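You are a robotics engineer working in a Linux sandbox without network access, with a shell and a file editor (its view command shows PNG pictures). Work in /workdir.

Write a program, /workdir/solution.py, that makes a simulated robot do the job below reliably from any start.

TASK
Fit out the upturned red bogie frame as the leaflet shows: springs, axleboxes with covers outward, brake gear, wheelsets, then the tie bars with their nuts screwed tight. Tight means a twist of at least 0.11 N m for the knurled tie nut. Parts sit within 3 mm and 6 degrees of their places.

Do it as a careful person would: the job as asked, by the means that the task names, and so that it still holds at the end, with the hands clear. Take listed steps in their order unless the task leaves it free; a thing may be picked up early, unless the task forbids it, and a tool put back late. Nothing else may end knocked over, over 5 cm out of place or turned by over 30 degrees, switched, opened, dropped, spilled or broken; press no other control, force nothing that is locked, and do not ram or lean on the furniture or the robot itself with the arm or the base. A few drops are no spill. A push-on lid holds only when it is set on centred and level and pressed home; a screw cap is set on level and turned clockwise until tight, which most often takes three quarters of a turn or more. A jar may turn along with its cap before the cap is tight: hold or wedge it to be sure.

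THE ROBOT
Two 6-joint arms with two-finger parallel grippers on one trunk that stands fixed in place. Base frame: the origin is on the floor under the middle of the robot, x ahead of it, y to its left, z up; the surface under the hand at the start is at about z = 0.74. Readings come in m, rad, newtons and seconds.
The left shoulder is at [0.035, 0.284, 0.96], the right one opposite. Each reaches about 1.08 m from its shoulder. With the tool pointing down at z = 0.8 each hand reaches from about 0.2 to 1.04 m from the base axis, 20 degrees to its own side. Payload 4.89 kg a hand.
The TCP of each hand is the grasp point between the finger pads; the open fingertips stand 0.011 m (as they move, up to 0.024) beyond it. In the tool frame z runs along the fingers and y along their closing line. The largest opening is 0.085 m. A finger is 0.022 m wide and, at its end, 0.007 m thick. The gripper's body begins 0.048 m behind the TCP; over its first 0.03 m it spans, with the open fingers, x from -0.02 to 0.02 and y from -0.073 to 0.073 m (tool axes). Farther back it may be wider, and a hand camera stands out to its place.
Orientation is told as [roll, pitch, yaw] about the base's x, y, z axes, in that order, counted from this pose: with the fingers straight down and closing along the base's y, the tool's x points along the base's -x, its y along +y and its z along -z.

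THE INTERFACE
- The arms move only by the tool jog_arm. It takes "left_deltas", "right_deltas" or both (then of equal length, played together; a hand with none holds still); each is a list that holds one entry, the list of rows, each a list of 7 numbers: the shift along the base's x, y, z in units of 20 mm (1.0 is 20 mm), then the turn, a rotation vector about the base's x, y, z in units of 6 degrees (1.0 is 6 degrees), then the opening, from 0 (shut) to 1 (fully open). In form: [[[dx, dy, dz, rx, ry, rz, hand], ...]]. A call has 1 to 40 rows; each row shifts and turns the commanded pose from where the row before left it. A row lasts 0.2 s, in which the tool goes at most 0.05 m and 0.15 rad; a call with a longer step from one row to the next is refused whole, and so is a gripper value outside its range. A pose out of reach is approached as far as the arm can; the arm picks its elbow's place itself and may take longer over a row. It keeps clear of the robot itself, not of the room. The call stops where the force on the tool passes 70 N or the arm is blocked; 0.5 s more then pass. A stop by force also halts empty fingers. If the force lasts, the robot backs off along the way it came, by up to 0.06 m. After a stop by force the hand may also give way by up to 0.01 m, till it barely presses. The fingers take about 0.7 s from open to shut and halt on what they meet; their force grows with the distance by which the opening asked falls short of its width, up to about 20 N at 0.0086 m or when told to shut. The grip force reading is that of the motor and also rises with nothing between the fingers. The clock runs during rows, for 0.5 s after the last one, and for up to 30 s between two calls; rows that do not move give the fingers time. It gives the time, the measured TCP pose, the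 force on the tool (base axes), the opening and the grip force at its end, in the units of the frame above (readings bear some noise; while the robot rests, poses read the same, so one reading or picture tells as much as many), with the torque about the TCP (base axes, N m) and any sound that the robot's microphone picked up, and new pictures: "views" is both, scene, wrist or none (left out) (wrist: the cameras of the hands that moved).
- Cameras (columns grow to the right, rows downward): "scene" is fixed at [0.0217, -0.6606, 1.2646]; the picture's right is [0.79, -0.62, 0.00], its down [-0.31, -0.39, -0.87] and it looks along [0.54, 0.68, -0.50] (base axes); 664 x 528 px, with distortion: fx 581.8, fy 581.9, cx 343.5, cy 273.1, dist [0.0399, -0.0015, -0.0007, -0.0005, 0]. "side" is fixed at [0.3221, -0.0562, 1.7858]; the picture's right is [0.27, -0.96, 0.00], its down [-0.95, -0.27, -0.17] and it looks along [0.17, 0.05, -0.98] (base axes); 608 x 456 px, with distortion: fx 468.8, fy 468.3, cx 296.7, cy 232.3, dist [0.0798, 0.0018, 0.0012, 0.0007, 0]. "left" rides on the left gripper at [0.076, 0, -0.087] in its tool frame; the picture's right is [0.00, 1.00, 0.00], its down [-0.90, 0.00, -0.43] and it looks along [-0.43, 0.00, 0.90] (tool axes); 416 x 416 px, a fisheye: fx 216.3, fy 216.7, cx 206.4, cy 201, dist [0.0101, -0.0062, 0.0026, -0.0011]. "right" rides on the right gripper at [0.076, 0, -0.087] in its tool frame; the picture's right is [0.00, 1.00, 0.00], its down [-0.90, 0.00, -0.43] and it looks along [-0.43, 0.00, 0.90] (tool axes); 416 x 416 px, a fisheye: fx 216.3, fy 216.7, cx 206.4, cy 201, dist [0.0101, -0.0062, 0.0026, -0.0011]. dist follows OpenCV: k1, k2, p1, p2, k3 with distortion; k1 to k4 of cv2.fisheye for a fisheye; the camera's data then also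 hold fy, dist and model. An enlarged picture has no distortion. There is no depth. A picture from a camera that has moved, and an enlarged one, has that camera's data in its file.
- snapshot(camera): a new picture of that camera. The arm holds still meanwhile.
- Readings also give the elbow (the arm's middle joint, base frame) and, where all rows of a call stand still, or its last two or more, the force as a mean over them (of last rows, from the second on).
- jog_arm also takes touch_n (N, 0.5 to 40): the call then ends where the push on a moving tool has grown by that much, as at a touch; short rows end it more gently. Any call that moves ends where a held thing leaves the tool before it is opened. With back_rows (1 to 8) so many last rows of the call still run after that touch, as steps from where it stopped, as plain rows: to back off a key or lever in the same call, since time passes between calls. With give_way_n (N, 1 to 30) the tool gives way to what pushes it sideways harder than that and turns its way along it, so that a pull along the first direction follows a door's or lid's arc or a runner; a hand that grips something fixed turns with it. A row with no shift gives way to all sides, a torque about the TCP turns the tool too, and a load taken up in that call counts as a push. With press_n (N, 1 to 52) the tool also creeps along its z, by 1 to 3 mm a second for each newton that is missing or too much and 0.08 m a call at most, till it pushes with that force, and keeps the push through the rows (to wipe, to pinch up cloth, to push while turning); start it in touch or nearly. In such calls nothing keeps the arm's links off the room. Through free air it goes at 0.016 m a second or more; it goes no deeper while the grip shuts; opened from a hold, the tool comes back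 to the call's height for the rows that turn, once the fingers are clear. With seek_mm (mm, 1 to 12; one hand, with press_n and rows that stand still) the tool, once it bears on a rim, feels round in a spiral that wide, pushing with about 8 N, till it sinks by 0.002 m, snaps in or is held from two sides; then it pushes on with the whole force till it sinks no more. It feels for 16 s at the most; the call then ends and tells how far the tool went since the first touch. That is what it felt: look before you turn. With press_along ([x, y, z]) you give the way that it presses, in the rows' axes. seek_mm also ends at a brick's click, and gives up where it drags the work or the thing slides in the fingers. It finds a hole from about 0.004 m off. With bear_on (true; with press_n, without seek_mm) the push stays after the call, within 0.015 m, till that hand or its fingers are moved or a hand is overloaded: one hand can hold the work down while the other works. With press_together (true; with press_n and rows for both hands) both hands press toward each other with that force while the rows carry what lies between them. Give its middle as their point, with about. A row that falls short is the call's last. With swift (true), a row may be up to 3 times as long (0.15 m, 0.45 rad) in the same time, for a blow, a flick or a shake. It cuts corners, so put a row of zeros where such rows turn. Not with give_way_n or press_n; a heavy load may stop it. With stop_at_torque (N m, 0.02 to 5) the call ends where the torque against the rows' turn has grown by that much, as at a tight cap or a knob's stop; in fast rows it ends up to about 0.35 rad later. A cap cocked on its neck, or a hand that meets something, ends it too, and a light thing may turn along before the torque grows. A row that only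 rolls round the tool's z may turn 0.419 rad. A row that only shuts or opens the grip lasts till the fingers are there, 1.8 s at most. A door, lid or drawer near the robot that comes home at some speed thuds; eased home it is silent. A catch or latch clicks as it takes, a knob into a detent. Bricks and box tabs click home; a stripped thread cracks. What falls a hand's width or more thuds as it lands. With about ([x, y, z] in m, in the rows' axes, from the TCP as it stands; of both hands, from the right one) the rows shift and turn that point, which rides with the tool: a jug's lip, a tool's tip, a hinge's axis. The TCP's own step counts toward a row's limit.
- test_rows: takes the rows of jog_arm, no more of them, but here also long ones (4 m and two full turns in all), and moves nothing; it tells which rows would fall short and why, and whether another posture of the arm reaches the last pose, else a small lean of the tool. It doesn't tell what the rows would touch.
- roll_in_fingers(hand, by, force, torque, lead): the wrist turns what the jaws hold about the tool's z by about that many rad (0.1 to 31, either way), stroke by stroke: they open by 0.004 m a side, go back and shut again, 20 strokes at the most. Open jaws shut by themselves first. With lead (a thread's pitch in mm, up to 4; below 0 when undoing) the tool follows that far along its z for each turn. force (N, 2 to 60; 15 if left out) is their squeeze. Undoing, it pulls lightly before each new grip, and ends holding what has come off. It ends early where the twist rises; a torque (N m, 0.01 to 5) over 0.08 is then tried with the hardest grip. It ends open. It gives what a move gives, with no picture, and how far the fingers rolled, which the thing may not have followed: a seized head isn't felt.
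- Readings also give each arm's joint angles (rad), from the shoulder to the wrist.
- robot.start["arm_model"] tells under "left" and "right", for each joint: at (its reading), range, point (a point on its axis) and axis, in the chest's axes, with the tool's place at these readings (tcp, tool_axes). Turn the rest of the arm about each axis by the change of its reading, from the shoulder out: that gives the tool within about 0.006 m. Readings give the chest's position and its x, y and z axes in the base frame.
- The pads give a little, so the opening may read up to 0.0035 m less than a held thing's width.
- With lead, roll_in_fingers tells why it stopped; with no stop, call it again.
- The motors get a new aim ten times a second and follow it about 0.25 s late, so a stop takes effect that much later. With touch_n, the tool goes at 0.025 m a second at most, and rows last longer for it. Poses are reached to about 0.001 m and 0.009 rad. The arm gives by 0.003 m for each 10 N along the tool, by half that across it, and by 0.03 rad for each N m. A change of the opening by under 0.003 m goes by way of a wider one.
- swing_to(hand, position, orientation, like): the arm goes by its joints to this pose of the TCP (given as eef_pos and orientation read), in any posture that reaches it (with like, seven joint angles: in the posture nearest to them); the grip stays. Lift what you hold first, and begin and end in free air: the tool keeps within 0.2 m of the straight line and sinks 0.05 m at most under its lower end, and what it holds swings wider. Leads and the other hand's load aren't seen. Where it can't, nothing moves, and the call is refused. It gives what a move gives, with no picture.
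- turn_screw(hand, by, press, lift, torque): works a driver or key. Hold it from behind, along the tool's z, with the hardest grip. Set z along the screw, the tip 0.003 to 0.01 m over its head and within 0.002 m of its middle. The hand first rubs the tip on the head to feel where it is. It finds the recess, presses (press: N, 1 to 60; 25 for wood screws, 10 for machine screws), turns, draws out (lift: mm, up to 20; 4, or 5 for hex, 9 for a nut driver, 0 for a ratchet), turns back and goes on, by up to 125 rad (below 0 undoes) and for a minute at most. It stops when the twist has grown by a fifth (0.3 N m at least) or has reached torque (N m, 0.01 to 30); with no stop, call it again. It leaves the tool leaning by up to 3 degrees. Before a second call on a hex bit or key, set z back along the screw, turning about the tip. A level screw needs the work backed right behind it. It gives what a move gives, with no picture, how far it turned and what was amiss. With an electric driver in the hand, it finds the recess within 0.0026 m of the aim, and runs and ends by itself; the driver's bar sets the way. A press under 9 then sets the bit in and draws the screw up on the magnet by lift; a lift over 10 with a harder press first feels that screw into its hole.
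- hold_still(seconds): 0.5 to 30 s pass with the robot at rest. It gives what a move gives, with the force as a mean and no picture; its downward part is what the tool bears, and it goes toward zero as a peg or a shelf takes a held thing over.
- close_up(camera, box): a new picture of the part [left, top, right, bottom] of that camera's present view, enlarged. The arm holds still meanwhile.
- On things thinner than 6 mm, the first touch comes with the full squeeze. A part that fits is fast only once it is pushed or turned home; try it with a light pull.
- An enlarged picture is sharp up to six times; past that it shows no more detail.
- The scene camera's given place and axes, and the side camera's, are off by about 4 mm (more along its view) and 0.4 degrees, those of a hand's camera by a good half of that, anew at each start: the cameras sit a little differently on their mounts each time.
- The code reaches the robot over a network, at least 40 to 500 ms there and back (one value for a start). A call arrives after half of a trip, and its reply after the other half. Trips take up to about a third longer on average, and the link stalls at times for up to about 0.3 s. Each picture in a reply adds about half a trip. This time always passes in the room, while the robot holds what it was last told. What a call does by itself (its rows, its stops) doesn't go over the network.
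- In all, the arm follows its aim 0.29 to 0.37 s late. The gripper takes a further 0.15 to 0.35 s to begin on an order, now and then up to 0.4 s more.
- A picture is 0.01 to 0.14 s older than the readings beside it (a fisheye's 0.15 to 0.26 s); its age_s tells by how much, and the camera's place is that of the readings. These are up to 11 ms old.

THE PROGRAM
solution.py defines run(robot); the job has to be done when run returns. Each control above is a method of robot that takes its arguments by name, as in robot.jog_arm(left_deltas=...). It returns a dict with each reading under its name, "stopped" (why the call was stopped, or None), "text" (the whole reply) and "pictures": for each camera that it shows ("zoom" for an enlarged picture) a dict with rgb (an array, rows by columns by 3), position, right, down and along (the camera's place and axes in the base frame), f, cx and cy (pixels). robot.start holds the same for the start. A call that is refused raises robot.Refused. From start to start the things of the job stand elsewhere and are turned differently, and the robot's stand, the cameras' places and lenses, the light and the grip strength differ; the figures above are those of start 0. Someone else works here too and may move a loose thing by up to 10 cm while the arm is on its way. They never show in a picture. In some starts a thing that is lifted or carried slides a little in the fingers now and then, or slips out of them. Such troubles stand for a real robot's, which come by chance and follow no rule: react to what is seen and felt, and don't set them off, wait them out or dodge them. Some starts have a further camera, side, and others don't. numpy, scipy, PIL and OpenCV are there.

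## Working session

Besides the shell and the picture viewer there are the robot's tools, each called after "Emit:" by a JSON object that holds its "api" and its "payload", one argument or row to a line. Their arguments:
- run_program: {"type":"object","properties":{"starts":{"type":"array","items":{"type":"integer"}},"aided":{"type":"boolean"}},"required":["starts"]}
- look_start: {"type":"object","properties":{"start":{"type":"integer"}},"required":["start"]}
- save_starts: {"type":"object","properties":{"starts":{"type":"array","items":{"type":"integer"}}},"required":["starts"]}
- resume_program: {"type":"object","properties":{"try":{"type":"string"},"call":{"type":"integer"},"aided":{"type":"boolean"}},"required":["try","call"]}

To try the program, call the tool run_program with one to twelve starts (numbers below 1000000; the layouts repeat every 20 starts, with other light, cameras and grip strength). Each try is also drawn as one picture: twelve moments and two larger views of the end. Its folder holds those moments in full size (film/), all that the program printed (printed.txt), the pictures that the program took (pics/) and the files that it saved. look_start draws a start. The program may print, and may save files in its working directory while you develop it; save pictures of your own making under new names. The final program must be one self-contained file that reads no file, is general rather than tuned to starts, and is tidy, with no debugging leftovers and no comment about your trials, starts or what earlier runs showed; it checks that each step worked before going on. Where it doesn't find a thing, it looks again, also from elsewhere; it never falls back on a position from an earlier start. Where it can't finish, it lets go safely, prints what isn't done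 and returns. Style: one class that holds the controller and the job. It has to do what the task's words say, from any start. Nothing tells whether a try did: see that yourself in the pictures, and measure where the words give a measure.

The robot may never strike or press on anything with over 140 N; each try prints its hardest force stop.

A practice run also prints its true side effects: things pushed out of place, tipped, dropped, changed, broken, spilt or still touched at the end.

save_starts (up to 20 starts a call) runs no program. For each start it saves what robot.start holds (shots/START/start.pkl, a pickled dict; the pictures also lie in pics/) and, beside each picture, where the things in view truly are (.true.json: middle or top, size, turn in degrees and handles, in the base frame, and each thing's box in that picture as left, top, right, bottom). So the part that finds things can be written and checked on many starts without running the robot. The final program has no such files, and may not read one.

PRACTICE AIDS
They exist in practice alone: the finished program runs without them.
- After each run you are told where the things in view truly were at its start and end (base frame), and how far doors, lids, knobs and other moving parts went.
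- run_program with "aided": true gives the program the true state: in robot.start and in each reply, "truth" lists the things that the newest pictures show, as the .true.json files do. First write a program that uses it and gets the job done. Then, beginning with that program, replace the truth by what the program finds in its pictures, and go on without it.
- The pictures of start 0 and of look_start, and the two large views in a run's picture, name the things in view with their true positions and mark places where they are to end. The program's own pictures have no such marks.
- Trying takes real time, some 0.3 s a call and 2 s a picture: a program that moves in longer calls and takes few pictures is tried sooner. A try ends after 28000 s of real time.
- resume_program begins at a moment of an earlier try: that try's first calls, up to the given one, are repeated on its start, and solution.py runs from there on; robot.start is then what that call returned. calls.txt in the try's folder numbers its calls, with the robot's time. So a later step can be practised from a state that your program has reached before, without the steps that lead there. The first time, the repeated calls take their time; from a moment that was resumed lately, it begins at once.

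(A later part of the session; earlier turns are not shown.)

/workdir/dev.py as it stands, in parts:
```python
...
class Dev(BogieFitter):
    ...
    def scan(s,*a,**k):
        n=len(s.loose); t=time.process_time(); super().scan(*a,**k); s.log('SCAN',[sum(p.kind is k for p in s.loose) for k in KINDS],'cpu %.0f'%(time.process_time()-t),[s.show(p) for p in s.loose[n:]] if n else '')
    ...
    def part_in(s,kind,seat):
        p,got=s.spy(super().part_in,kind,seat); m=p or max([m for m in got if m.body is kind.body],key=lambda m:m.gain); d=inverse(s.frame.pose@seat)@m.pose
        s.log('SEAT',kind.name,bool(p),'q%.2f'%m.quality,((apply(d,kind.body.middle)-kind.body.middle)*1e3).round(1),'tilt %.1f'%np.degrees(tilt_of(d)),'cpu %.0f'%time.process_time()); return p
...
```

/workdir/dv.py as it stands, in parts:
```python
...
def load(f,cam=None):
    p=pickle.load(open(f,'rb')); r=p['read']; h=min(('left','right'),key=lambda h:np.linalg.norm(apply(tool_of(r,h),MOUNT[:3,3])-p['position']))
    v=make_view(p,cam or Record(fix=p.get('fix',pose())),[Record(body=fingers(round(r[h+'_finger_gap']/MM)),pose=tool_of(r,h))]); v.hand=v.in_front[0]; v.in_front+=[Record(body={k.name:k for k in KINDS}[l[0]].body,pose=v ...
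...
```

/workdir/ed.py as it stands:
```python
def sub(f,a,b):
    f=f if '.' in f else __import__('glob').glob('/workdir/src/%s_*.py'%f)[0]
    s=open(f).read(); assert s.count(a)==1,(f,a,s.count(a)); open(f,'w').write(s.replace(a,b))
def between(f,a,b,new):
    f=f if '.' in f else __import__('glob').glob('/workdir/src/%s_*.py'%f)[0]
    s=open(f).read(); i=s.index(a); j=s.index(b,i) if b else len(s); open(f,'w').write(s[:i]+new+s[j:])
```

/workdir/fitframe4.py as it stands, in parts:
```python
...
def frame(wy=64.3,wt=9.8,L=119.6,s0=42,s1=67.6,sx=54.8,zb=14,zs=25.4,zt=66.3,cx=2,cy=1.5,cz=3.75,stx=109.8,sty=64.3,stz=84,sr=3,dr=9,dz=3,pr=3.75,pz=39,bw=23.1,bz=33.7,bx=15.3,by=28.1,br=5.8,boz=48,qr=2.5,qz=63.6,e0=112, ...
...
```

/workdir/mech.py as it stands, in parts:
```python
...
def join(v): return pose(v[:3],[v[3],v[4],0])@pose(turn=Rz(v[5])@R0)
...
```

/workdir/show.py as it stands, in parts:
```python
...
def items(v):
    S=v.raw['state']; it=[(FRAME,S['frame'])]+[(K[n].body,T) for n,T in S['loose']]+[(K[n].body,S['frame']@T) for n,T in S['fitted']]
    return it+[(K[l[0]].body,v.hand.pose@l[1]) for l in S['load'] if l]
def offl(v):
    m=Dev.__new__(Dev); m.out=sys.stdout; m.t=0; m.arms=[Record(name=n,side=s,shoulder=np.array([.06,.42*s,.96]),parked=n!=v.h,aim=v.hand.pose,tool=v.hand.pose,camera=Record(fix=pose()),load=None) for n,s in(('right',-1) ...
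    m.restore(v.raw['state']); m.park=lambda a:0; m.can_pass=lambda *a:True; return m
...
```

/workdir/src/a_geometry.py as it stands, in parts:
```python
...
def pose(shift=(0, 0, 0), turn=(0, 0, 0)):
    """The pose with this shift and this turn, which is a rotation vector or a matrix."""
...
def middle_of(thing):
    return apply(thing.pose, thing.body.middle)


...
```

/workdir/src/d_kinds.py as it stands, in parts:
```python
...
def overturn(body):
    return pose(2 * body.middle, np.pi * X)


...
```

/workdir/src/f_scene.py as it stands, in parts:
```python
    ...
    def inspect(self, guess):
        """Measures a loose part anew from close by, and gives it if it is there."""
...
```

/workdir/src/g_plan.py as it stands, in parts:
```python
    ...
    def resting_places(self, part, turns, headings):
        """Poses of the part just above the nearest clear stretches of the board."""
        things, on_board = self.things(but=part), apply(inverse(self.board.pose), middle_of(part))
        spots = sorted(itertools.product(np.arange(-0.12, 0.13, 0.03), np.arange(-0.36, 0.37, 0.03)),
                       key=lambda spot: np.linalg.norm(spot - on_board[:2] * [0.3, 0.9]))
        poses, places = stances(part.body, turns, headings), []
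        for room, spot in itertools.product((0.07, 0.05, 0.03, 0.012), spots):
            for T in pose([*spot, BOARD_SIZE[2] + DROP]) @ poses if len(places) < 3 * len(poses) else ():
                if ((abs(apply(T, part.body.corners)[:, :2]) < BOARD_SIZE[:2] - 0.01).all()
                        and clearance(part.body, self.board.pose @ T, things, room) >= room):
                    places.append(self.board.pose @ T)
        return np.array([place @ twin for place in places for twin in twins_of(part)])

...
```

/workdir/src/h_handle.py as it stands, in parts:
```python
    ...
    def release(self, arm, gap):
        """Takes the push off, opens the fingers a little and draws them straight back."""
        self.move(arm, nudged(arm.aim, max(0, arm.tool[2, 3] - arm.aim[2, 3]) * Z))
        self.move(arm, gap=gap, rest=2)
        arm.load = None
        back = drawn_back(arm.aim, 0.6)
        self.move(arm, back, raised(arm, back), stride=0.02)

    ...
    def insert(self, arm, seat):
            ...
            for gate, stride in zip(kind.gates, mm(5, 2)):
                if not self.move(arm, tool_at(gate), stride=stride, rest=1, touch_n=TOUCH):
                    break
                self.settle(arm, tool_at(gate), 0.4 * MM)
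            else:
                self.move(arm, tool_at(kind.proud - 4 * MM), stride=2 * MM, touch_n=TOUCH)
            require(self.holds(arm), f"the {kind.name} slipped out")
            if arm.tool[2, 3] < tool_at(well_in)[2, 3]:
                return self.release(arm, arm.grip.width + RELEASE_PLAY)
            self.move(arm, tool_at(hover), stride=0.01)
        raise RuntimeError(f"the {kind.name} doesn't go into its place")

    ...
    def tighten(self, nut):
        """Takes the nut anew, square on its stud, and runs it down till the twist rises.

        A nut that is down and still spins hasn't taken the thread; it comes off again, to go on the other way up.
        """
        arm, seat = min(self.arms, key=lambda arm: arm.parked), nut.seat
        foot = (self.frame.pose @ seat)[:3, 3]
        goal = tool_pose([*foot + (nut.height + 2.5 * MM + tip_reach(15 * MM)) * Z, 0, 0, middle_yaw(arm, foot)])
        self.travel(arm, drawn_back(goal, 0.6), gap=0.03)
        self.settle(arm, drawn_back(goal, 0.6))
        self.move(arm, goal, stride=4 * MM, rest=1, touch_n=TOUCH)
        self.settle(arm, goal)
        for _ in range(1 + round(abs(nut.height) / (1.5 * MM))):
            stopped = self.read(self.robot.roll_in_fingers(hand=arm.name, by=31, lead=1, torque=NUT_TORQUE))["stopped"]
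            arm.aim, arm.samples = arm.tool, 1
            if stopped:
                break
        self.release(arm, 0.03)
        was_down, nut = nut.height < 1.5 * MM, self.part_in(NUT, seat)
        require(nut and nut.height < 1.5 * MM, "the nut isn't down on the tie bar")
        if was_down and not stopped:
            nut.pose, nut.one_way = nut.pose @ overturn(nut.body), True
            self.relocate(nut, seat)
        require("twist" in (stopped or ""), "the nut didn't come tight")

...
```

```bash
cd /workdir && python - <<'EOF'
from ed import *
sub('g','''        spots = sorted(itertools.product(np.arange(-0.12, 0.13, 0.03), np.arange(-0.36, 0.37, 0.03)),
                       key=lambda spot: np.linalg.norm(spot - on_board[:2] * [0.3, 0.9]))
''','''        spots = itertools.product(np.arange(-0.12, 0.13, 0.03), np.arange(-0.36, 0.37, 0.03), (0.07, 0.04, 0.012))
''')
sub('g','''        for room, spot in itertools.product((0.07, 0.05, 0.03, 0.012), spots):
            for T in pose([*spot, BOARD_SIZE[2] + DROP])''','''        for x, y, room in sorted(spots, key=lambda spot: np.linalg.norm(spot[:2] - on_board[:2] * [0.3, 0.9]) - 4 * spot[2]):
            for T in pose([x, y, BOARD_SIZE[2] + DROP])''')
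sub('h','''                return self.release(arm, arm.grip.width + RELEASE_PLAY)
''','''                arm.load.pose = self.frame.pose @ seat
                return self.release(arm, arm.grip.width + RELEASE_PLAY)
''')
sub('h','''            nut.pose, nut.one_way = nut.pose @ overturn(nut.body), True
''','''            nut.pose, nut.one_way, self.wanted = nut.pose @ overturn(nut.body), True, nut
''')
EOF
cat > t18.py <<'EOF'
# regression of scan / inspect / part_in / frame quality on a run's pictures
from show import *
import collections
for run in sys.argv[1:]:
    F=sorted(glob.glob(f'runs/{run}/v*.pkl')); V=[load(f) for f in F if 'survey' in f][:10]; first=load([f for f in F if 'inspect' in f][0]); m=offl(first); m.log=lambda *a:0; old=m.loose; m.loose=[]; m.fixtures=m.fixtures[:1]; m.scan(V,False)
    o=run[9:]+' scan %s'%[sum(p.kind is k for p in m.loose) for k in KINDS]+' minq '+' '.join('%.0f'%(100*min([p.quality for p in m.loose if p.kind is k]+[9])) for k in KINDS); Q=collections.defaultdict(list); P=collections.defaultdict(list); SQ=[]
    I=[f for f in F if 'inspect' in f]
    for a,b in zip(I[::2],I[1::2]):
        V=[load(a),load(b)]; m=offl(V[0]); m.log=lambda *a:0; m.look_round=lambda *a:V; g=min(m.loose,key=lambda p:np.linalg.norm(middle_of(p)-V[0].raw['target'])); p=m.inspect(g)
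        Q[p.kind.name[-4:] if p else 'none'].append(p.quality if p else 0)
    I=[f for f in F if 'part_in' in f]
    for a,b in zip(I[::2],I[1::2]):
        V=[load(a),load(b)]; m=offl(V[0]); out=[]; m.log=lambda *a:out.append(a); m.look_round=lambda *a:V; m.find_frame=lambda *a:0; k,seat=[(k,s) for k in KINDS for s in k.seats][len(m.fitted)]; p=m.part_in(k,seat)
        P[k.name[-4:] if p else 'none'].append(float(out[-1][3][1:])); SQ.append(float(out[0][2][1:]))
    print(o,'| insp',' '.join('%s %.0f'%(k,100*min(v)) for k,v in Q.items()),len(Q['none']),'| seat',' '.join('%s %.0f'%(k,100*(max if k=='none' else min)(v)) for k,v in P.items()),'| stands',min(SQ),flush=True)
EOF
python lint.py; (python t18.py 012_start{42,43,49,50} > tmp/r1.txt 2>&1 &); timeout 570 python t18.py 012_start{46,47,53,58}; cat tmp/r1.txt
```

```text
1269 lines; over 120: 19
46 scan [4, 5, 2, 1, 2, 2, 4] minq 54 32 41 76 45 57 72 | insp ring 72 ebox 67 beam 53 link 71 lset 59  bar 61 nut 63 none 0 1 | seat ring 70 ebox 66 beam 50 link 75 lset 60  bar 57 none 0 nut 77 | stands 0.43
47 scan [4, 4, 2, 1, 2, 2, 4] minq 41 56 64 71 60 65 73 | insp ring 79 ebox 73 beam 60 link 85 lset 62  bar 61 nut 79 0 | seat ring 74 ebox 70 beam 63 link 85 lset 58  bar 51 nut 76 | stands 0.48
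53 scan [4, 4, 2, 1, 2, 2, 4] minq 44 56 53 68 48 49 51 | insp ring 75 ebox 64 beam 56 link 80 lset 61  bar 62 nut 80 none 0 1 | seat ring 76 ebox 76 beam 59 link 84 lset 61  bar 55 none 0 nut 78 | stands 0.53
58 scan [5, 4, 2, 1, 2, 2, 4] minq 33 59 63 72 56 54 57 | insp ebox 73 ring 80 none 0 beam 68 link 82 lset 64  bar 66 nut 69 1 | seat ring 71 ebox 71 none 19 beam 63 link 83 lset 63  bar 53 nut 75 | stands 0.37
42 scan [4, 4, 2, 1, 2, 2, 4] minq 37 48 49 60 50 52 67 | insp ring 72 ebox 69 beam 61 link 78 lset 57  bar 57 nut 72 0 | seat ring 68 ebox 67 beam 63 link 76 lset 50  bar 53 nut 76 | stands 0.46
43 scan [4, 5, 2, 1, 2, 2, 3] minq 50 34 47 69 48 64 72 | insp ring 76 ebox 70 beam 59 link 83 none 0 lset 61  bar 60 nut 77 7 | seat ring 68 ebox 73 beam 61 none 19 link 73 lset 57  bar 55 nut 75 | stands 0.45
49 scan [4, 4, 2, 1, 2, 2, 5] minq 42 59 47 73 58 59 25 | insp ring 70 0 | seat ring 74 none 14 | stands 0.56
```

```bash
cd /workdir && ls && cat solution.py && wc -l src/*.py && python lint.py
```

```text
__pycache__
ba.py
base.py
build.py
core.py
crop.py
dev.py
dv.py
ed.py
fitframe4.py
fitparts.py
layouts.py
lg.py
lint.py
mech.py
memlog.sh
mosaic.py
off.py
old
ortho.py
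pics
plot.py
runs
shots
show.py
solution.py
src
start0
stats.py
stub.py
t1.py
t10.py
t11.py
t12.py
t13.py
t14.py
t15.py
t16.py
t17.py
t18.py
t2.py
t3.py
t4.py
t5.py
t6.py
t7.py
t8.py
t9.py
tmp
tools_montage.py
import sys; sys.path.insert(0,'/workdir')
from dev import run
import dev; dev.LIMIT[0]=6
  212 src/a_geometry.py
  171 src/b_vision.py
   83 src/c_models.py
   81 src/d_kinds.py
  205 src/e_arm.py
  198 src/f_scene.py
   87 src/g_plan.py
  231 src/h_handle.py
 1268 total
1269 lines; over 120: 19
```

```bash
cd /workdir && cat src/a_*.py src/b_*.py src/c_*.py
```

```text
"""Fits out the wagon bogie: springs, axleboxes, brake gear, wheelsets, tie bars and nuts.

Each thing has a solid model. Its pose comes from matching the model's edges to the pictures of the hand cameras,
and the same solids keep the hand clear of its surroundings. Poses are 4 x 4 matrices in metres; models are
written in millimetres.
"""
import contextlib
import functools
import itertools
from types import SimpleNamespace as Record

import cv2
import numpy as np
from scipy.spatial import ConvexHull
from scipy.spatial.transform import Rotation

MM = 1e-3
X, Y, Z = np.eye(3)
SIGNS = list(itertools.product((-1, 1), repeat=2))
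AROUND = np.array([X, Y, -X, -Y])
QUARTER = np.pi / 2


# ---------------------------------------------------------------------------------------------------- poses

def unit(v):
    return v / (np.linalg.norm(v, axis=-1, keepdims=True) + 1e-12)


def mm(*values):
    return MM * np.array(values, float)


def pose(shift=(0, 0, 0), turn=(0, 0, 0)):
    """The pose with this shift and this turn, which is a rotation vector or a matrix."""
    T = np.eye(4)
    turn = np.asarray(turn, float)
    T[:3, :3] = turn if turn.ndim == 2 else cv2.Rodrigues(turn)[0]
    T[:3, 3] = shift
    return T


def inverse(T):
    return pose(-T[:3, :3].T @ T[:3, 3], T[:3, :3].T)


def apply(T, points):
    return np.asarray(points) @ T[:3, :3].T + T[:3, 3]


def nudged(T, shift=(0, 0, 0), turn=(0, 0, 0)):
    """T shifted, and turned about its own origin, in the outer frame's axes."""
    return pose(T[:3, 3] + shift, pose(turn=turn)[:3, :3] @ T[:3, :3])


def change(A, B):
    """The shift and the turn that nudge A into B."""
    return B[:3, 3] - A[:3, 3], Rotation.from_matrix(B[:3, :3] @ A[:3, :3].T).as_rotvec()


def swing(a, b):
    """The shortest turn from direction a to direction b."""
    axis = np.cross(a, b)
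    return unit(axis) * np.arctan2(np.linalg.norm(axis), np.dot(a, b))


def tilt_of(T):
    return np.arccos(np.clip(T[2, 2], -1, 1))


# ---------------------------------------------------------------------------------------------------- solids

def block(x, y, length, width, low, high, top=(0, 0, 0), foot=(0, 0, 0)):
    """Corners of a box; top and foot are chamfers along x, y and z."""
    levels = [(foot[0], foot[1], low), (0, 0, low + foot[2]), (0, 0, high - top[2]), (top[0], top[1], high)]
    return mm(*[[x + i * (length / 2 - a), y + j * (width / 2 - b), z] for a, b, z in levels for i, j in SIGNS])


def rod(x, y, low, high, radius, top_radius=None, turn=(0, 0, 0)):
    """A cylinder or cone along z, then turned about the model's origin."""
    return pose(turn=turn) @ pose(mm(x, y, low)), *mm(high - low, radius, top_radius or radius)


def pin(x, y, low, high, radius, point, tip_radius):
    return [rod(x, y, low, high - point, radius), rod(x, y, high - point, high, radius, tip_radius)]


def circle(at, height, radius, count):
    angle = np.arange(count) * 2 * np.pi / count
    out = np.c_[np.cos(angle), np.sin(angle), 0 * angle]
    return apply(at, radius * out + height * Z), np.cross(Z, out) @ at[:3, :3].T


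def line(a, b, pitch):
    count = max(1, round(np.linalg.norm(b - a) / pitch))
    return a + np.outer((np.arange(count) + 0.5) / count, b - a), np.tile(unit(b - a), (count, 1))


def solid(blocks=(), rods=(), holes=(), pitch=1.0):
    """A union of convex pieces, with points every `pitch` along its edges; holes are rims (x, y, z, radius)."""
    hulls = [ConvexHull(corners) for corners in blocks]
    edges = [line(*hull.points[np.delete(hull.simplices[face], k)], pitch * MM)
             for hull in hulls for face, others in enumerate(hull.neighbors) for k, other in enumerate(others)
             if face < other and hull.equations[face, :3] @ hull.equations[other, :3] < 0.99]
    rims = [(pose(mm(x, y, z)), 0, radius * MM) for x, y, z, radius in holes]
    for at, height, radius, top_radius in rods:
        rims += [(at, 0, radius), (at, height, top_radius)]
        hulls.append(ConvexHull(np.concatenate([circle(*rim, 16)[0] for rim in rims[-2:]])))
    faces = [np.unique(hull.equations.round(7), axis=0) for hull in hulls]
    pieces = [hull.points[hull.vertices] for hull in hulls]
    body = Record(planes=np.concatenate(faces), first=np.cumsum([0] + [len(f) for f in faces[:-1]]), rods=rods,
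                  wire=None, pitch=pitch * MM, pieces=pieces, corners=np.concatenate(pieces))
    if edges:
        points, along = map(np.concatenate, zip(*edges))
        u = 0.2 * MM * unit(np.cross(along, [0.53, 0.31, 0.79]))
        filled = np.mean([distance(body, points + np.cos(a) * u + np.sin(a) * np.cross(along, u)) < 0
                          for a in np.arange(32) * np.pi / 16], axis=0)
        crease = (abs(filled - 0.5) > 0.04) & (filled < 0.9)
        edges = [(points[crease], along[crease])]
    edges += [circle(*rim, max(8, round(2 * np.pi * rim[2] / body.pitch))) for rim in rims]
    points, along = map(np.concatenate, zip(*edges))
    once = np.sort(np.unique(points.round(6), axis=0, return_index=True)[1])
    body.points, body.along = points[once], along[once]
    body.middle = (body.corners.min(axis=0) + body.corners.max(axis=0)) / 2
    body.radius = np.linalg.norm(body.corners - body.middle, axis=1).max()
    return body


def coil(radius, height, gauge, turns, end_rise):
    """A spring with close-wound end turns: a cylinder to the touch and a wire to the eye."""
    body = solid(rods=[rod(0, 0, 0, height, radius + gauge / 2)])
    angle = np.arange(0, 2 * np.pi * turns, body.pitch / MM / radius)
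    ends = gauge / 2 + np.array([0, end_rise])
    rise = np.interp(angle / (2 * np.pi), [0, 1, turns - 1, turns], np.r_[ends, height - ends[::-1]])
    path = MM * np.c_[radius * np.cos(angle), radius * np.sin(angle), rise]
    body.wire = Record(path=path, along=unit(np.gradient(path, axis=0)), radius=gauge / 2 * MM)
    return body


def middle_of(thing):
    return apply(thing.pose, thing.body.middle)


def distance(body, points):
    """How far the points lie outside the solid, at the least; negative inside."""
    return np.maximum.reduceat(points @ body.planes[:, :3].T + body.planes[:, 3], body.first, axis=1).min(axis=1)


def clearance(body, T, things, enough=0.02):
    """The least distance between a solid at T and the things, or `enough` if that is less."""
    for thing in things:
        relative = inverse(thing.pose) @ T
        for one, other, between in (body, thing.body, relative), (thing.body, body, inverse(relative)):
            points = apply(between, np.r_[one.points, one.corners])
            near = ((points > other.corners.min(axis=0) - enough) & (points < other.corners.max(axis=0) + enough)).all(1)
            if near.any():
                enough = min(enough, distance(other, points[near]).min())
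            if enough < 0:
                return enough
    return enough


def hidden(body, points, eye, grow=-0.12 * MM):
    """Which points the solid, grown by so much, hides from the eye."""
    near = (points @ body.planes[:, :3].T + body.planes[:, 3] - grow).astype(np.float32)
    far = (body.planes[:, :3] @ eye + body.planes[:, 3] - grow).astype(np.float32)
    falling = near > far
    with np.errstate(divide="ignore", invalid="ignore"):
        cut = near / (near - far)
    enter = np.maximum.reduceat(np.where(near > 0, np.where(falling, cut, 2), 0), body.first, axis=1)
    leave = np.minimum.reduceat(np.where((far > 0) & ~falling, cut, 1), body.first, axis=1)
    return (enter < leave).any(axis=1)


def wire_outline(wire, eye, skip):
    side = wire.radius * unit(np.cross(wire.along, wire.path - eye))
    points, along = np.r_[wire.path + side, wire.path - side][::skip], np.r_[wire.along, wire.along][::skip]
    sight = unit(eye - points)
    ahead = sight @ wire.path.T - np.sum(sight * points, axis=1)[:, None]
    aside = np.sum(points ** 2, axis=1)[:, None] + np.sum(wire.path ** 2, axis=1) - 2 * points @ wire.path.T - ahead ** 2
    keep = ~((ahead > wire.radius) & (aside < (0.97 * wire.radius) ** 2)).any(axis=1)
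    return points[keep], along[keep]


def outline(body, eye, skip=1):
    """Points and directions of the edges and silhouettes that the eye sees, in the solid's frame."""
    if body.wire:
        return wire_outline(body.wire, eye, skip)
    edges = [(body.points, body.along)]
    for at, height, radius, top_radius in body.rods:
        x, y, z = (eye - at[:3, 3]) @ at[:3, :3]
        share = (radius + (top_radius - radius) * z / height) / (np.hypot(x, y) + 1e-9)
        for sign in (-1, 1) if abs(share) < 0.67 else ():
            angle = np.arctan2(y, x) + sign * np.arccos(share)
            out = np.array([np.cos(angle), np.sin(angle), 0])
            edges.append(line(*apply(at, [radius * out, top_radius * out + height * Z]), body.pitch))
    points, along = (np.concatenate(column)[::skip] for column in zip(*edges))
    keep = (abs(np.sum(unit(points - eye) * along, axis=1)) < 0.97) & ~hidden(body, points, eye)
    return points[keep], along[keep]


def unscreened(points, eye, screens):
    """Which points none of the screening things hides from the eye."""
    keep = np.ones(len(points), bool)
    sight = unit(points - eye)
    for thing in screens:
        back = inverse(thing.pose)
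        offset = middle_of(thing) - eye
        near = keep & (offset @ offset - (sight @ offset) ** 2 < thing.body.radius ** 2)
        if near.any():
            keep[near] = ~hidden(thing.body, apply(back, points[near] - 1.5 * MM * sight[near]), apply(back, eye))
    return keep


# ---------------------------------------------------------------------------------------------------- pictures

def make_view(picture, camera, in_front):
    """An enlarged picture made ready for matching; `in_front` are the fingers and what they hold.

    The tint is about 0 for steel, above that for wood and brass, and below it for blue.
    """
    rgb = picture["rgb"].astype(np.float32)
    tone = np.log(cv2.GaussianBlur(rgb, (0, 0), 0.8) + 20)
    tone = 2 * tone - tone.mean(axis=2, keepdims=True)
    tint = np.log(cv2.GaussianBlur(rgb, (0, 0), 1.5) + 6) @ np.float32([0, 1, -1])
    axes = Rotation.from_matrix(np.array([picture["right"], picture["down"], picture["along"]]).T).as_matrix()
    return Record(rgb=picture["rgb"], tone=tone, tint=tint, slopes=slopes_of(tone), camera=camera, in_front=in_front,
                  f=picture["f"], centre=np.array([picture["cx"], picture["cy"]]), given=pose(picture["position"], axes))


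def slopes_of(tone):
    """The colour gradient as a vector of doubled angle, so that its sign doesn't count."""
    gx, gy = (cv2.Scharr(tone, -1, *d) / 32 for d in ((1, 0), (0, 1)))
    return np.dstack([(gx * gx - gy * gy).mean(axis=2), 2 * (gx * gy).mean(axis=2)])


def steepness(slopes, nx, ny):
    """The strength of an edge with this normal; edges that run another way give nothing."""
    c, s, u, v = nx * nx - ny * ny, 2 * nx * ny, slopes[..., 0], slopes[..., 1]
    return np.sqrt(np.maximum(u * c + v * s - 0.8 * abs(v * c - u * s), 0))


def eye_of(view):
    return view.given @ view.camera.fix


def project(view, points):
    p = apply(inverse(eye_of(view)), points)
    return view.centre + view.f * p[..., :2] / np.maximum(p[..., 2:], 0.01)


def in_picture(view, pixels):
    return ((pixels > 3) & (pixels < np.array(view.rgb.shape[1::-1]) - 4)).all(axis=-1)


def point_at(view, pixel, height):
    eye = eye_of(view)
    ray = eye[:3, :3] @ np.r_[(pixel - view.centre) / view.f, 1]
    return eye[:3, 3] + ray * (height - eye[2, 3]) / ray[2]


def edges_in(view, body, T, screens):
    eye = eye_of(view)[:3, 3]
    points, along = outline(body, apply(inverse(T), eye))
    world = apply(T, points)
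    keep = in_picture(view, project(view, world))
    keep[keep] = unscreened(world[keep], eye, [thing for thing in view.in_front if thing.body is not body] + screens)
    return points[keep], along[keep]


def nearest_edges(view, T, points, along, spread):
    """For each model point: its normal in the picture, the pixels from it to a real edge, and the trust in that."""
    world = apply(T, points)
    pixels = project(view, world)
    normal = unit(project(view, apply(T, points + 0.1 * MM * along)) - pixels)[:, ::-1] * [1, -1]
    spread = max(1.0, spread * view.f / np.linalg.norm(world.mean(axis=0) - view.given[:3, 3]))
    reach = int(2.5 * spread + 2)
    grid = (pixels[:, None] + np.arange(-reach, reach + 1)[:, None] * normal[:, None]).astype(np.float32)
    profile = steepness(cv2.remap(view.slopes, grid, None, cv2.INTER_LINEAR), normal[:, :1], normal[:, 1:])
    before, mid, after = profile[:, :-2], profile[:, 1:-1], profile[:, 2:]
    peak = (mid > before) & (mid >= after)
    offset = np.arange(1 - reach, reach) + peak * 0.5 * (after - before) / np.maximum(2 * mid - before - after, 1e-9)
    near = peak * np.exp(-0.5 * (offset / spread) ** 2)
    best = np.arange(len(pixels)), (near * mid / (mid + 0.05)).argmax(axis=1)
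    return normal, offset[best], near[best] * mid[best] ** 2 / (mid[best] ** 2 + 0.015 ** 2)


def refine(body, T, views, screens, spread, slack, axes=np.eye(3), cameras=()):
    """Pulls the pose onto the pictures' edges from up to `spread` away, and with it the mounts of `cameras`.

    `slack` tells how far T may be off: three shifts and three turns in `axes`. The result's `quality` is the
    share of the model's edges that were found, lengthwise or crosswise, whichever is less; its `gain` is the length
    found less the length missed.
    """
    start, firmness = T, np.r_[slack, np.tile(MOUNT_SLACK, len(cameras))] ** -2.0
    for spread in np.geomspace(spread, 0.25 * MM, 2 + int(1.5 * np.log(spread / (0.25 * MM)))):
        seen = [(view, *edges_in(view, body, T, screens)) for view in views]
        seen = [entry for entry in seen if len(entry[1]) > 3]
        for _ in range(3):
            drift = np.concatenate([v @ axes for v in change(start, T)]
                                   + [v for camera in cameras for v in change(pose(), camera.fix)])
            matrix, pull = np.diag(firmness), -firmness * drift
            for view, points, along in seen:
                normal, offset, trust = nearest_edges(view, T, points, along, spread)
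                eye, world = eye_of(view), apply(T, points)
                local = apply(inverse(eye), world)
                across = np.c_[normal, -np.sum(normal * local[:, :2], axis=1) / local[:, 2]]
                outward = across @ eye[:3, :3].T
                rates = np.hstack([outward @ axes, np.cross(world - T[:3, 3], outward) @ axes]
                                  + [-np.c_[across, np.cross(local, across)] * (c is view.camera) for c in cameras])
                weight = trust * min(body.pitch / (6 * MM), 40 / len(points)) / spread ** 2
                matrix += rates.T @ (rates * weight[:, None])
                pull += rates.T @ (weight * offset * local[:, 2] / view.f)
            step = np.linalg.solve(matrix, pull).reshape(-1, 2, 3)
            T = nudged(T, *step[0] @ axes.T)
            for camera, (shift, turn) in zip(cameras, step[1:]):
                camera.fix = camera.fix @ pose(shift, turn)
    trust = np.concatenate([[0]] + [nearest_edges(view, T, *edges, 0.35 * MM)[2] for view, *edges in seen])
    ways = np.concatenate([[[2, 2]]] + [along ** 2 @ [[1, 0], [0, 1], [0, 1]] for *_, along in seen])
    return Record(body=body, pose=T, quality=min(trust @ ways / ways.sum(axis=0)), gain=np.sum(trust - 0.4) * body.pitch)


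def covered(view, things, border=3):
    """The pixels that the things cover, and so many round them."""
    mask = np.zeros(view.rgb.shape[:2], np.uint8)
    for thing in things:
        to_eye = inverse(eye_of(view)) @ thing.pose
        for piece in thing.body.pieces:
            p = apply(to_eye, piece)
            if p[:, 2].min() > 0.02:
                cv2.fillConvexPoly(mask, cv2.convexHull((view.centre + view.f * p[:, :2] / p[:, 2:]).astype(np.int32)), 1)
    return cv2.dilate(mask, np.ones((2 * border + 1,) * 2)) > 0


def tint_of(thing, views):
    return np.median(np.concatenate([[0]] + [view.tint[covered(view, [thing], 0)] for view in views]))


def corners_in(view):
    """The pixels where edges of several directions meet, as they do on every part; the strongest first."""
    strength = cv2.GaussianBlur(np.sqrt(abs(cv2.cornerMinEigenVal(view.tone[..., 2].copy(), 15))), (0, 0), 4)
    rows, columns = np.nonzero((strength > 0.05) & (strength == cv2.dilate(strength, np.ones((15, 15)))))
    return np.c_[columns, rows][np.argsort(-strength[rows, columns])]


def edge_maps(view, plane, reach, step, blind):
    """Evidence for edges of eight directions, laid flat on a plane; zero where the picture tells nothing."""
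    ticks = np.arange(-reach, reach + 1) * step
    pixels = project(view, apply(plane, ticks[None, :, None] * X + ticks[:, None, None] * Y)).astype(np.float32)
    blur = 0.5 * step * view.f / np.linalg.norm(plane[:3, 3] - view.given[:3, 3])
    slopes = slopes_of(cv2.remap(cv2.GaussianBlur(view.tone, (0, 0), blur), pixels, None, cv2.INTER_LINEAR,
                                 borderMode=cv2.BORDER_REPLICATE))
    maps = np.array([steepness(slopes, -np.sin(a), np.cos(a)) for a in np.arange(8) * np.pi / 8])
    seen = cv2.remap(np.float32(~blind), pixels, None, cv2.INTER_NEAREST)
    return np.float32((maps / (maps + 0.05) - 0.25) * seen)


def sweep(body, ground, stances, views, screens, span, step):
    """Slides the solid over the ground plane in each stance; gives (score, pose) for each, the best first.

    It slides as far as `span`; without a span, as far as it still covers the plane's origin.
    """
    height = np.mean([apply(stance, body.middle)[2] for stance in stances])
    slide, margin = int((span or body.radius) / step), int(1.5 * body.radius / step)
    ticks = np.arange(-slide, slide + 1) * step
    shifts = (ticks[None, :, None] * X + ticks[:, None, None] * Y).reshape(-1, 3)
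    layers = [(apply(inverse(ground), eye_of(view)[:3, 3]),
               edge_maps(view, ground @ pose(height * Z), slide + margin, step, covered(view, view.in_front + screens)))
              for view in views]
    side, skip, found = 2 * (slide + margin) + 1, max(1, round(1.5 * step / body.pitch)), []
    for stance in stances:
        reach = np.inf if span else np.ptp(body.corners, axis=0) / 2 + 5 * MM
        places = shifts[(abs(shifts @ stance[:3, :3]) < reach).all(axis=1)]
        cells, score = (np.round(places[:, :2] / step).astype(int) + slide) @ [1, side], 0
        for eye, maps in layers:
            points, along = outline(body, apply(inverse(stance), eye), skip)
            rays = apply(stance, [points, points + MM * along]) - eye
            spot, ahead = eye[:2] + rays[..., :2] * (height - eye[2]) / rays[..., 2:]
            direction = np.round(np.arctan2(*(ahead - spot).T[::-1]) * 8 / np.pi).astype(int) % 8
            marks = direction * side ** 2 + np.clip(np.round(spot / step).astype(int) + margin, 0, 2 * margin) @ [1, side]
            score = score + maps.take(marks[:, None] + cells).sum(axis=0) * skip * body.pitch
        found.append((score.max(), ground @ pose(places[score.argmax()]) @ stance))
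    return sorted(found, key=lambda entry: -entry[0])


# ---------------------------------------------------------------------------------------------------- the hand

FINGERS_DOWN = np.diag([-1.0, 1.0, -1.0])
FULL_GAP = 0.085
CAMERA_SLANT = 0.4445
MOUNT = pose([0.076, 0, -0.087], -CAMERA_SLANT * Y) @ pose(turn=QUARTER * Z)
MOUNT_SLACK = np.r_[mm(3, 3, 3), 0.005, 0.005, 0.005]


def tip_reach(gap):
    """How far the fingertips stand beyond the TCP at this opening."""
    return np.sqrt(0.0575 ** 2 - (gap / 2 - 0.0057) ** 2) - 0.0332


@functools.cache
def fingers(gap_mm):
    """The pads and their linkage in the tool's frame; each link is half a width and its joints (y, z, radius)."""
    inner, tip = gap_mm / 2, tip_reach(gap_mm * MM) / MM
    knee_y, knee_z = np.interp(gap_mm, [0, 40, 85], [55.5, 60.7, 62.1]), np.interp(gap_mm, [0, 85], [-64, -87.6])
    links = [(11, [(inner + 3.75, tip - 3.75, 3.75), (inner + 3.75, tip - 34, 3.75)]),
             (8, [(inner + 10, tip - 14, 4), (inner + 7.5, tip - 44.5, 5), (inner + 14, tip - 44.5, 4)]),
             (9, [(inner + 10, tip - 34, 4), (inner + 7.5, tip - 44.5, 5), (inner + 25.5, tip - 51, 5)]),
             (19.5, [(inner + 7.5, tip - 44.5, 5.5), (13.2, -77.5, 6)]),
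             (12, [(inner + 25.5, tip - 51, 5), (knee_y, knee_z, 6), (30.6, -83.5, 6)])]
    return solid([mm(*[[x, side * (y + i * r), z + j * r] for y, z, r in joints for i, j in SIGNS for x in (-half, half)])
                  for half, joints in links for side in (-1, 1)], pitch=3)


HOUSING = solid([block(0, 0, 75, 85, -150, -64, top=(20, 15, 14)), block(-45, 0, 20, 40, -140, -85),
                 apply(MOUNT, block(0, 0, 30, 30, -27, 0))], [rod(0, 0, -300, -150, 60, 45)], pitch=5)


# ---------------------------------------------------------------------------------------------------- the kit

def stud(x, y, low):
    return pin(x, y, low, 84.1, 3, 1.5, 2)


def frame_body():
    lead_in = (2.2, 1.5, 3.55)
    blocks, rods = [block(0, 0, 262, 164, 0, 14.1), block(0, 0, 46.6, 128, 14.1, 33.6)], []
    for side in -1, 1:
        blocks += [block(0, 64 * side, 239.4, 9.9, 14.1, 25.7), block(0, 64 * side, 84.4, 9.9, 25.7, 66.2, lead_in),
                   block(116 * side, 0, 7.5, 118.1, 14.1, 33.6)]
    for i, j in SIGNS:
        blocks.append(block(93.7 * i, 64 * j, 52, 9.9, 25.7, 66.2, lead_in))
        rods += [rod(55 * i, 64 * j, 23.3, 25.7, 9), *pin(55 * i, 64 * j, 25.7, 39.7, 3.75, 3, 1.75),
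                 rod(15 * i, 28 * j, 33.6, 48, 5.8), *pin(15 * i, 28 * j, 48, 63.8, 2.7, 2, 1.4),
                 *stud(110 * i, 64 * j, 66.2)]
    return solid(blocks, rods, pitch=3)


def axlebox_body():
    blocks = [block(0, 0, 23.8, 19.8, 0, 9.9), block(0, 11.4, 23.8, 3, 0, 19.8)]
    blocks += [block(8.7 * i, 0, 6.4, 19.8, 9.9, 19.8, top=(1.5, 0, 3)) for i in (-1, 1)]
    blocks += [block(13.95 * i, 7.75 * j, 4.1, 4.3, 0, 16.7, foot=(0, 1.3, 2.5)) for i, j in SIGNS]
    return solid(blocks, [rod(0, -11, 12.9, 14, 8, turn=-QUARTER * X)])


def rims(offset, height, radius):
    return [(x, 0, z, radius) for x in {-offset, offset} for z in (0, height)]


FRAME = frame_body()
STUD = solid(rods=stud(0, 0, 71.2), pitch=0.5)
BOARD = solid([block(0, 0, 329.5, 800, 0, 9)], pitch=6)
BOARD_SIZE = BOARD.corners.max(axis=0)
BESIDE_BOARD = solid([block(0, 605 * side, 600, 300, 0, 50) for side in (-1, 1)], pitch=6)
SPRING_BODY = coil(5.75, 18, 1.9, 6, 1.6)
AXLEBOX_BODY = axlebox_body()
BEAM_BODY = solid([block(0, 0, 103.7, 12, 0, 11.8)] + [block(48.8 * i, 8.25, 6.8, 4.5, 0, 15.8) for i in (-1, 1)],
                  pin(0, 0, 11.8, 25.5, 2.6, 2, 1.3), rims(28, 11.8, 3.2))
LINK_BODY = solid([block(0, 0, 43.5, 12.9, 0, 10.7)], holes=rims(15, 10.7, 3.3))
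WHEELSET_BODY = solid(rods=[rod(0, 0, *sorted([i * a, i * b]), radius, turn=QUARTER * Y) for i in (-1, 1) for a, b, radius
                            in [(41.6, 43.8, 30.5), (43.8, 51.3, 27.5), (41.4, 51.5, 23.5), (51.5, 72.4, 4.8)]]
                      + [rod(0, 0, -41.4, 41.4, 7, turn=QUARTER * Y)], pitch=2)
CHOCKS = solid([block(0, 20 * j, 125, 7, -31, -25) for j in (-1, 1)], pitch=3)
BAR_BODY = solid([block(0, 0, 238, 13.8, 0, 5), block(0, 0, 59.6, 11.6, 5, 15.8, top=(1, 1, 1))],
                 holes=rims(110, 5, 3.5), pitch=1.5)
NUT_BODY = solid(rods=[rod(0, 0, 0, 11.8, 7.7)], holes=rims(0, 11.8, 3.1))
LEAFLET = solid([apply(pose(5.5 * MM * Z, np.pi / 6 * Y), block(1, 0, 2, 420, 5, 303))], pitch=6)
```

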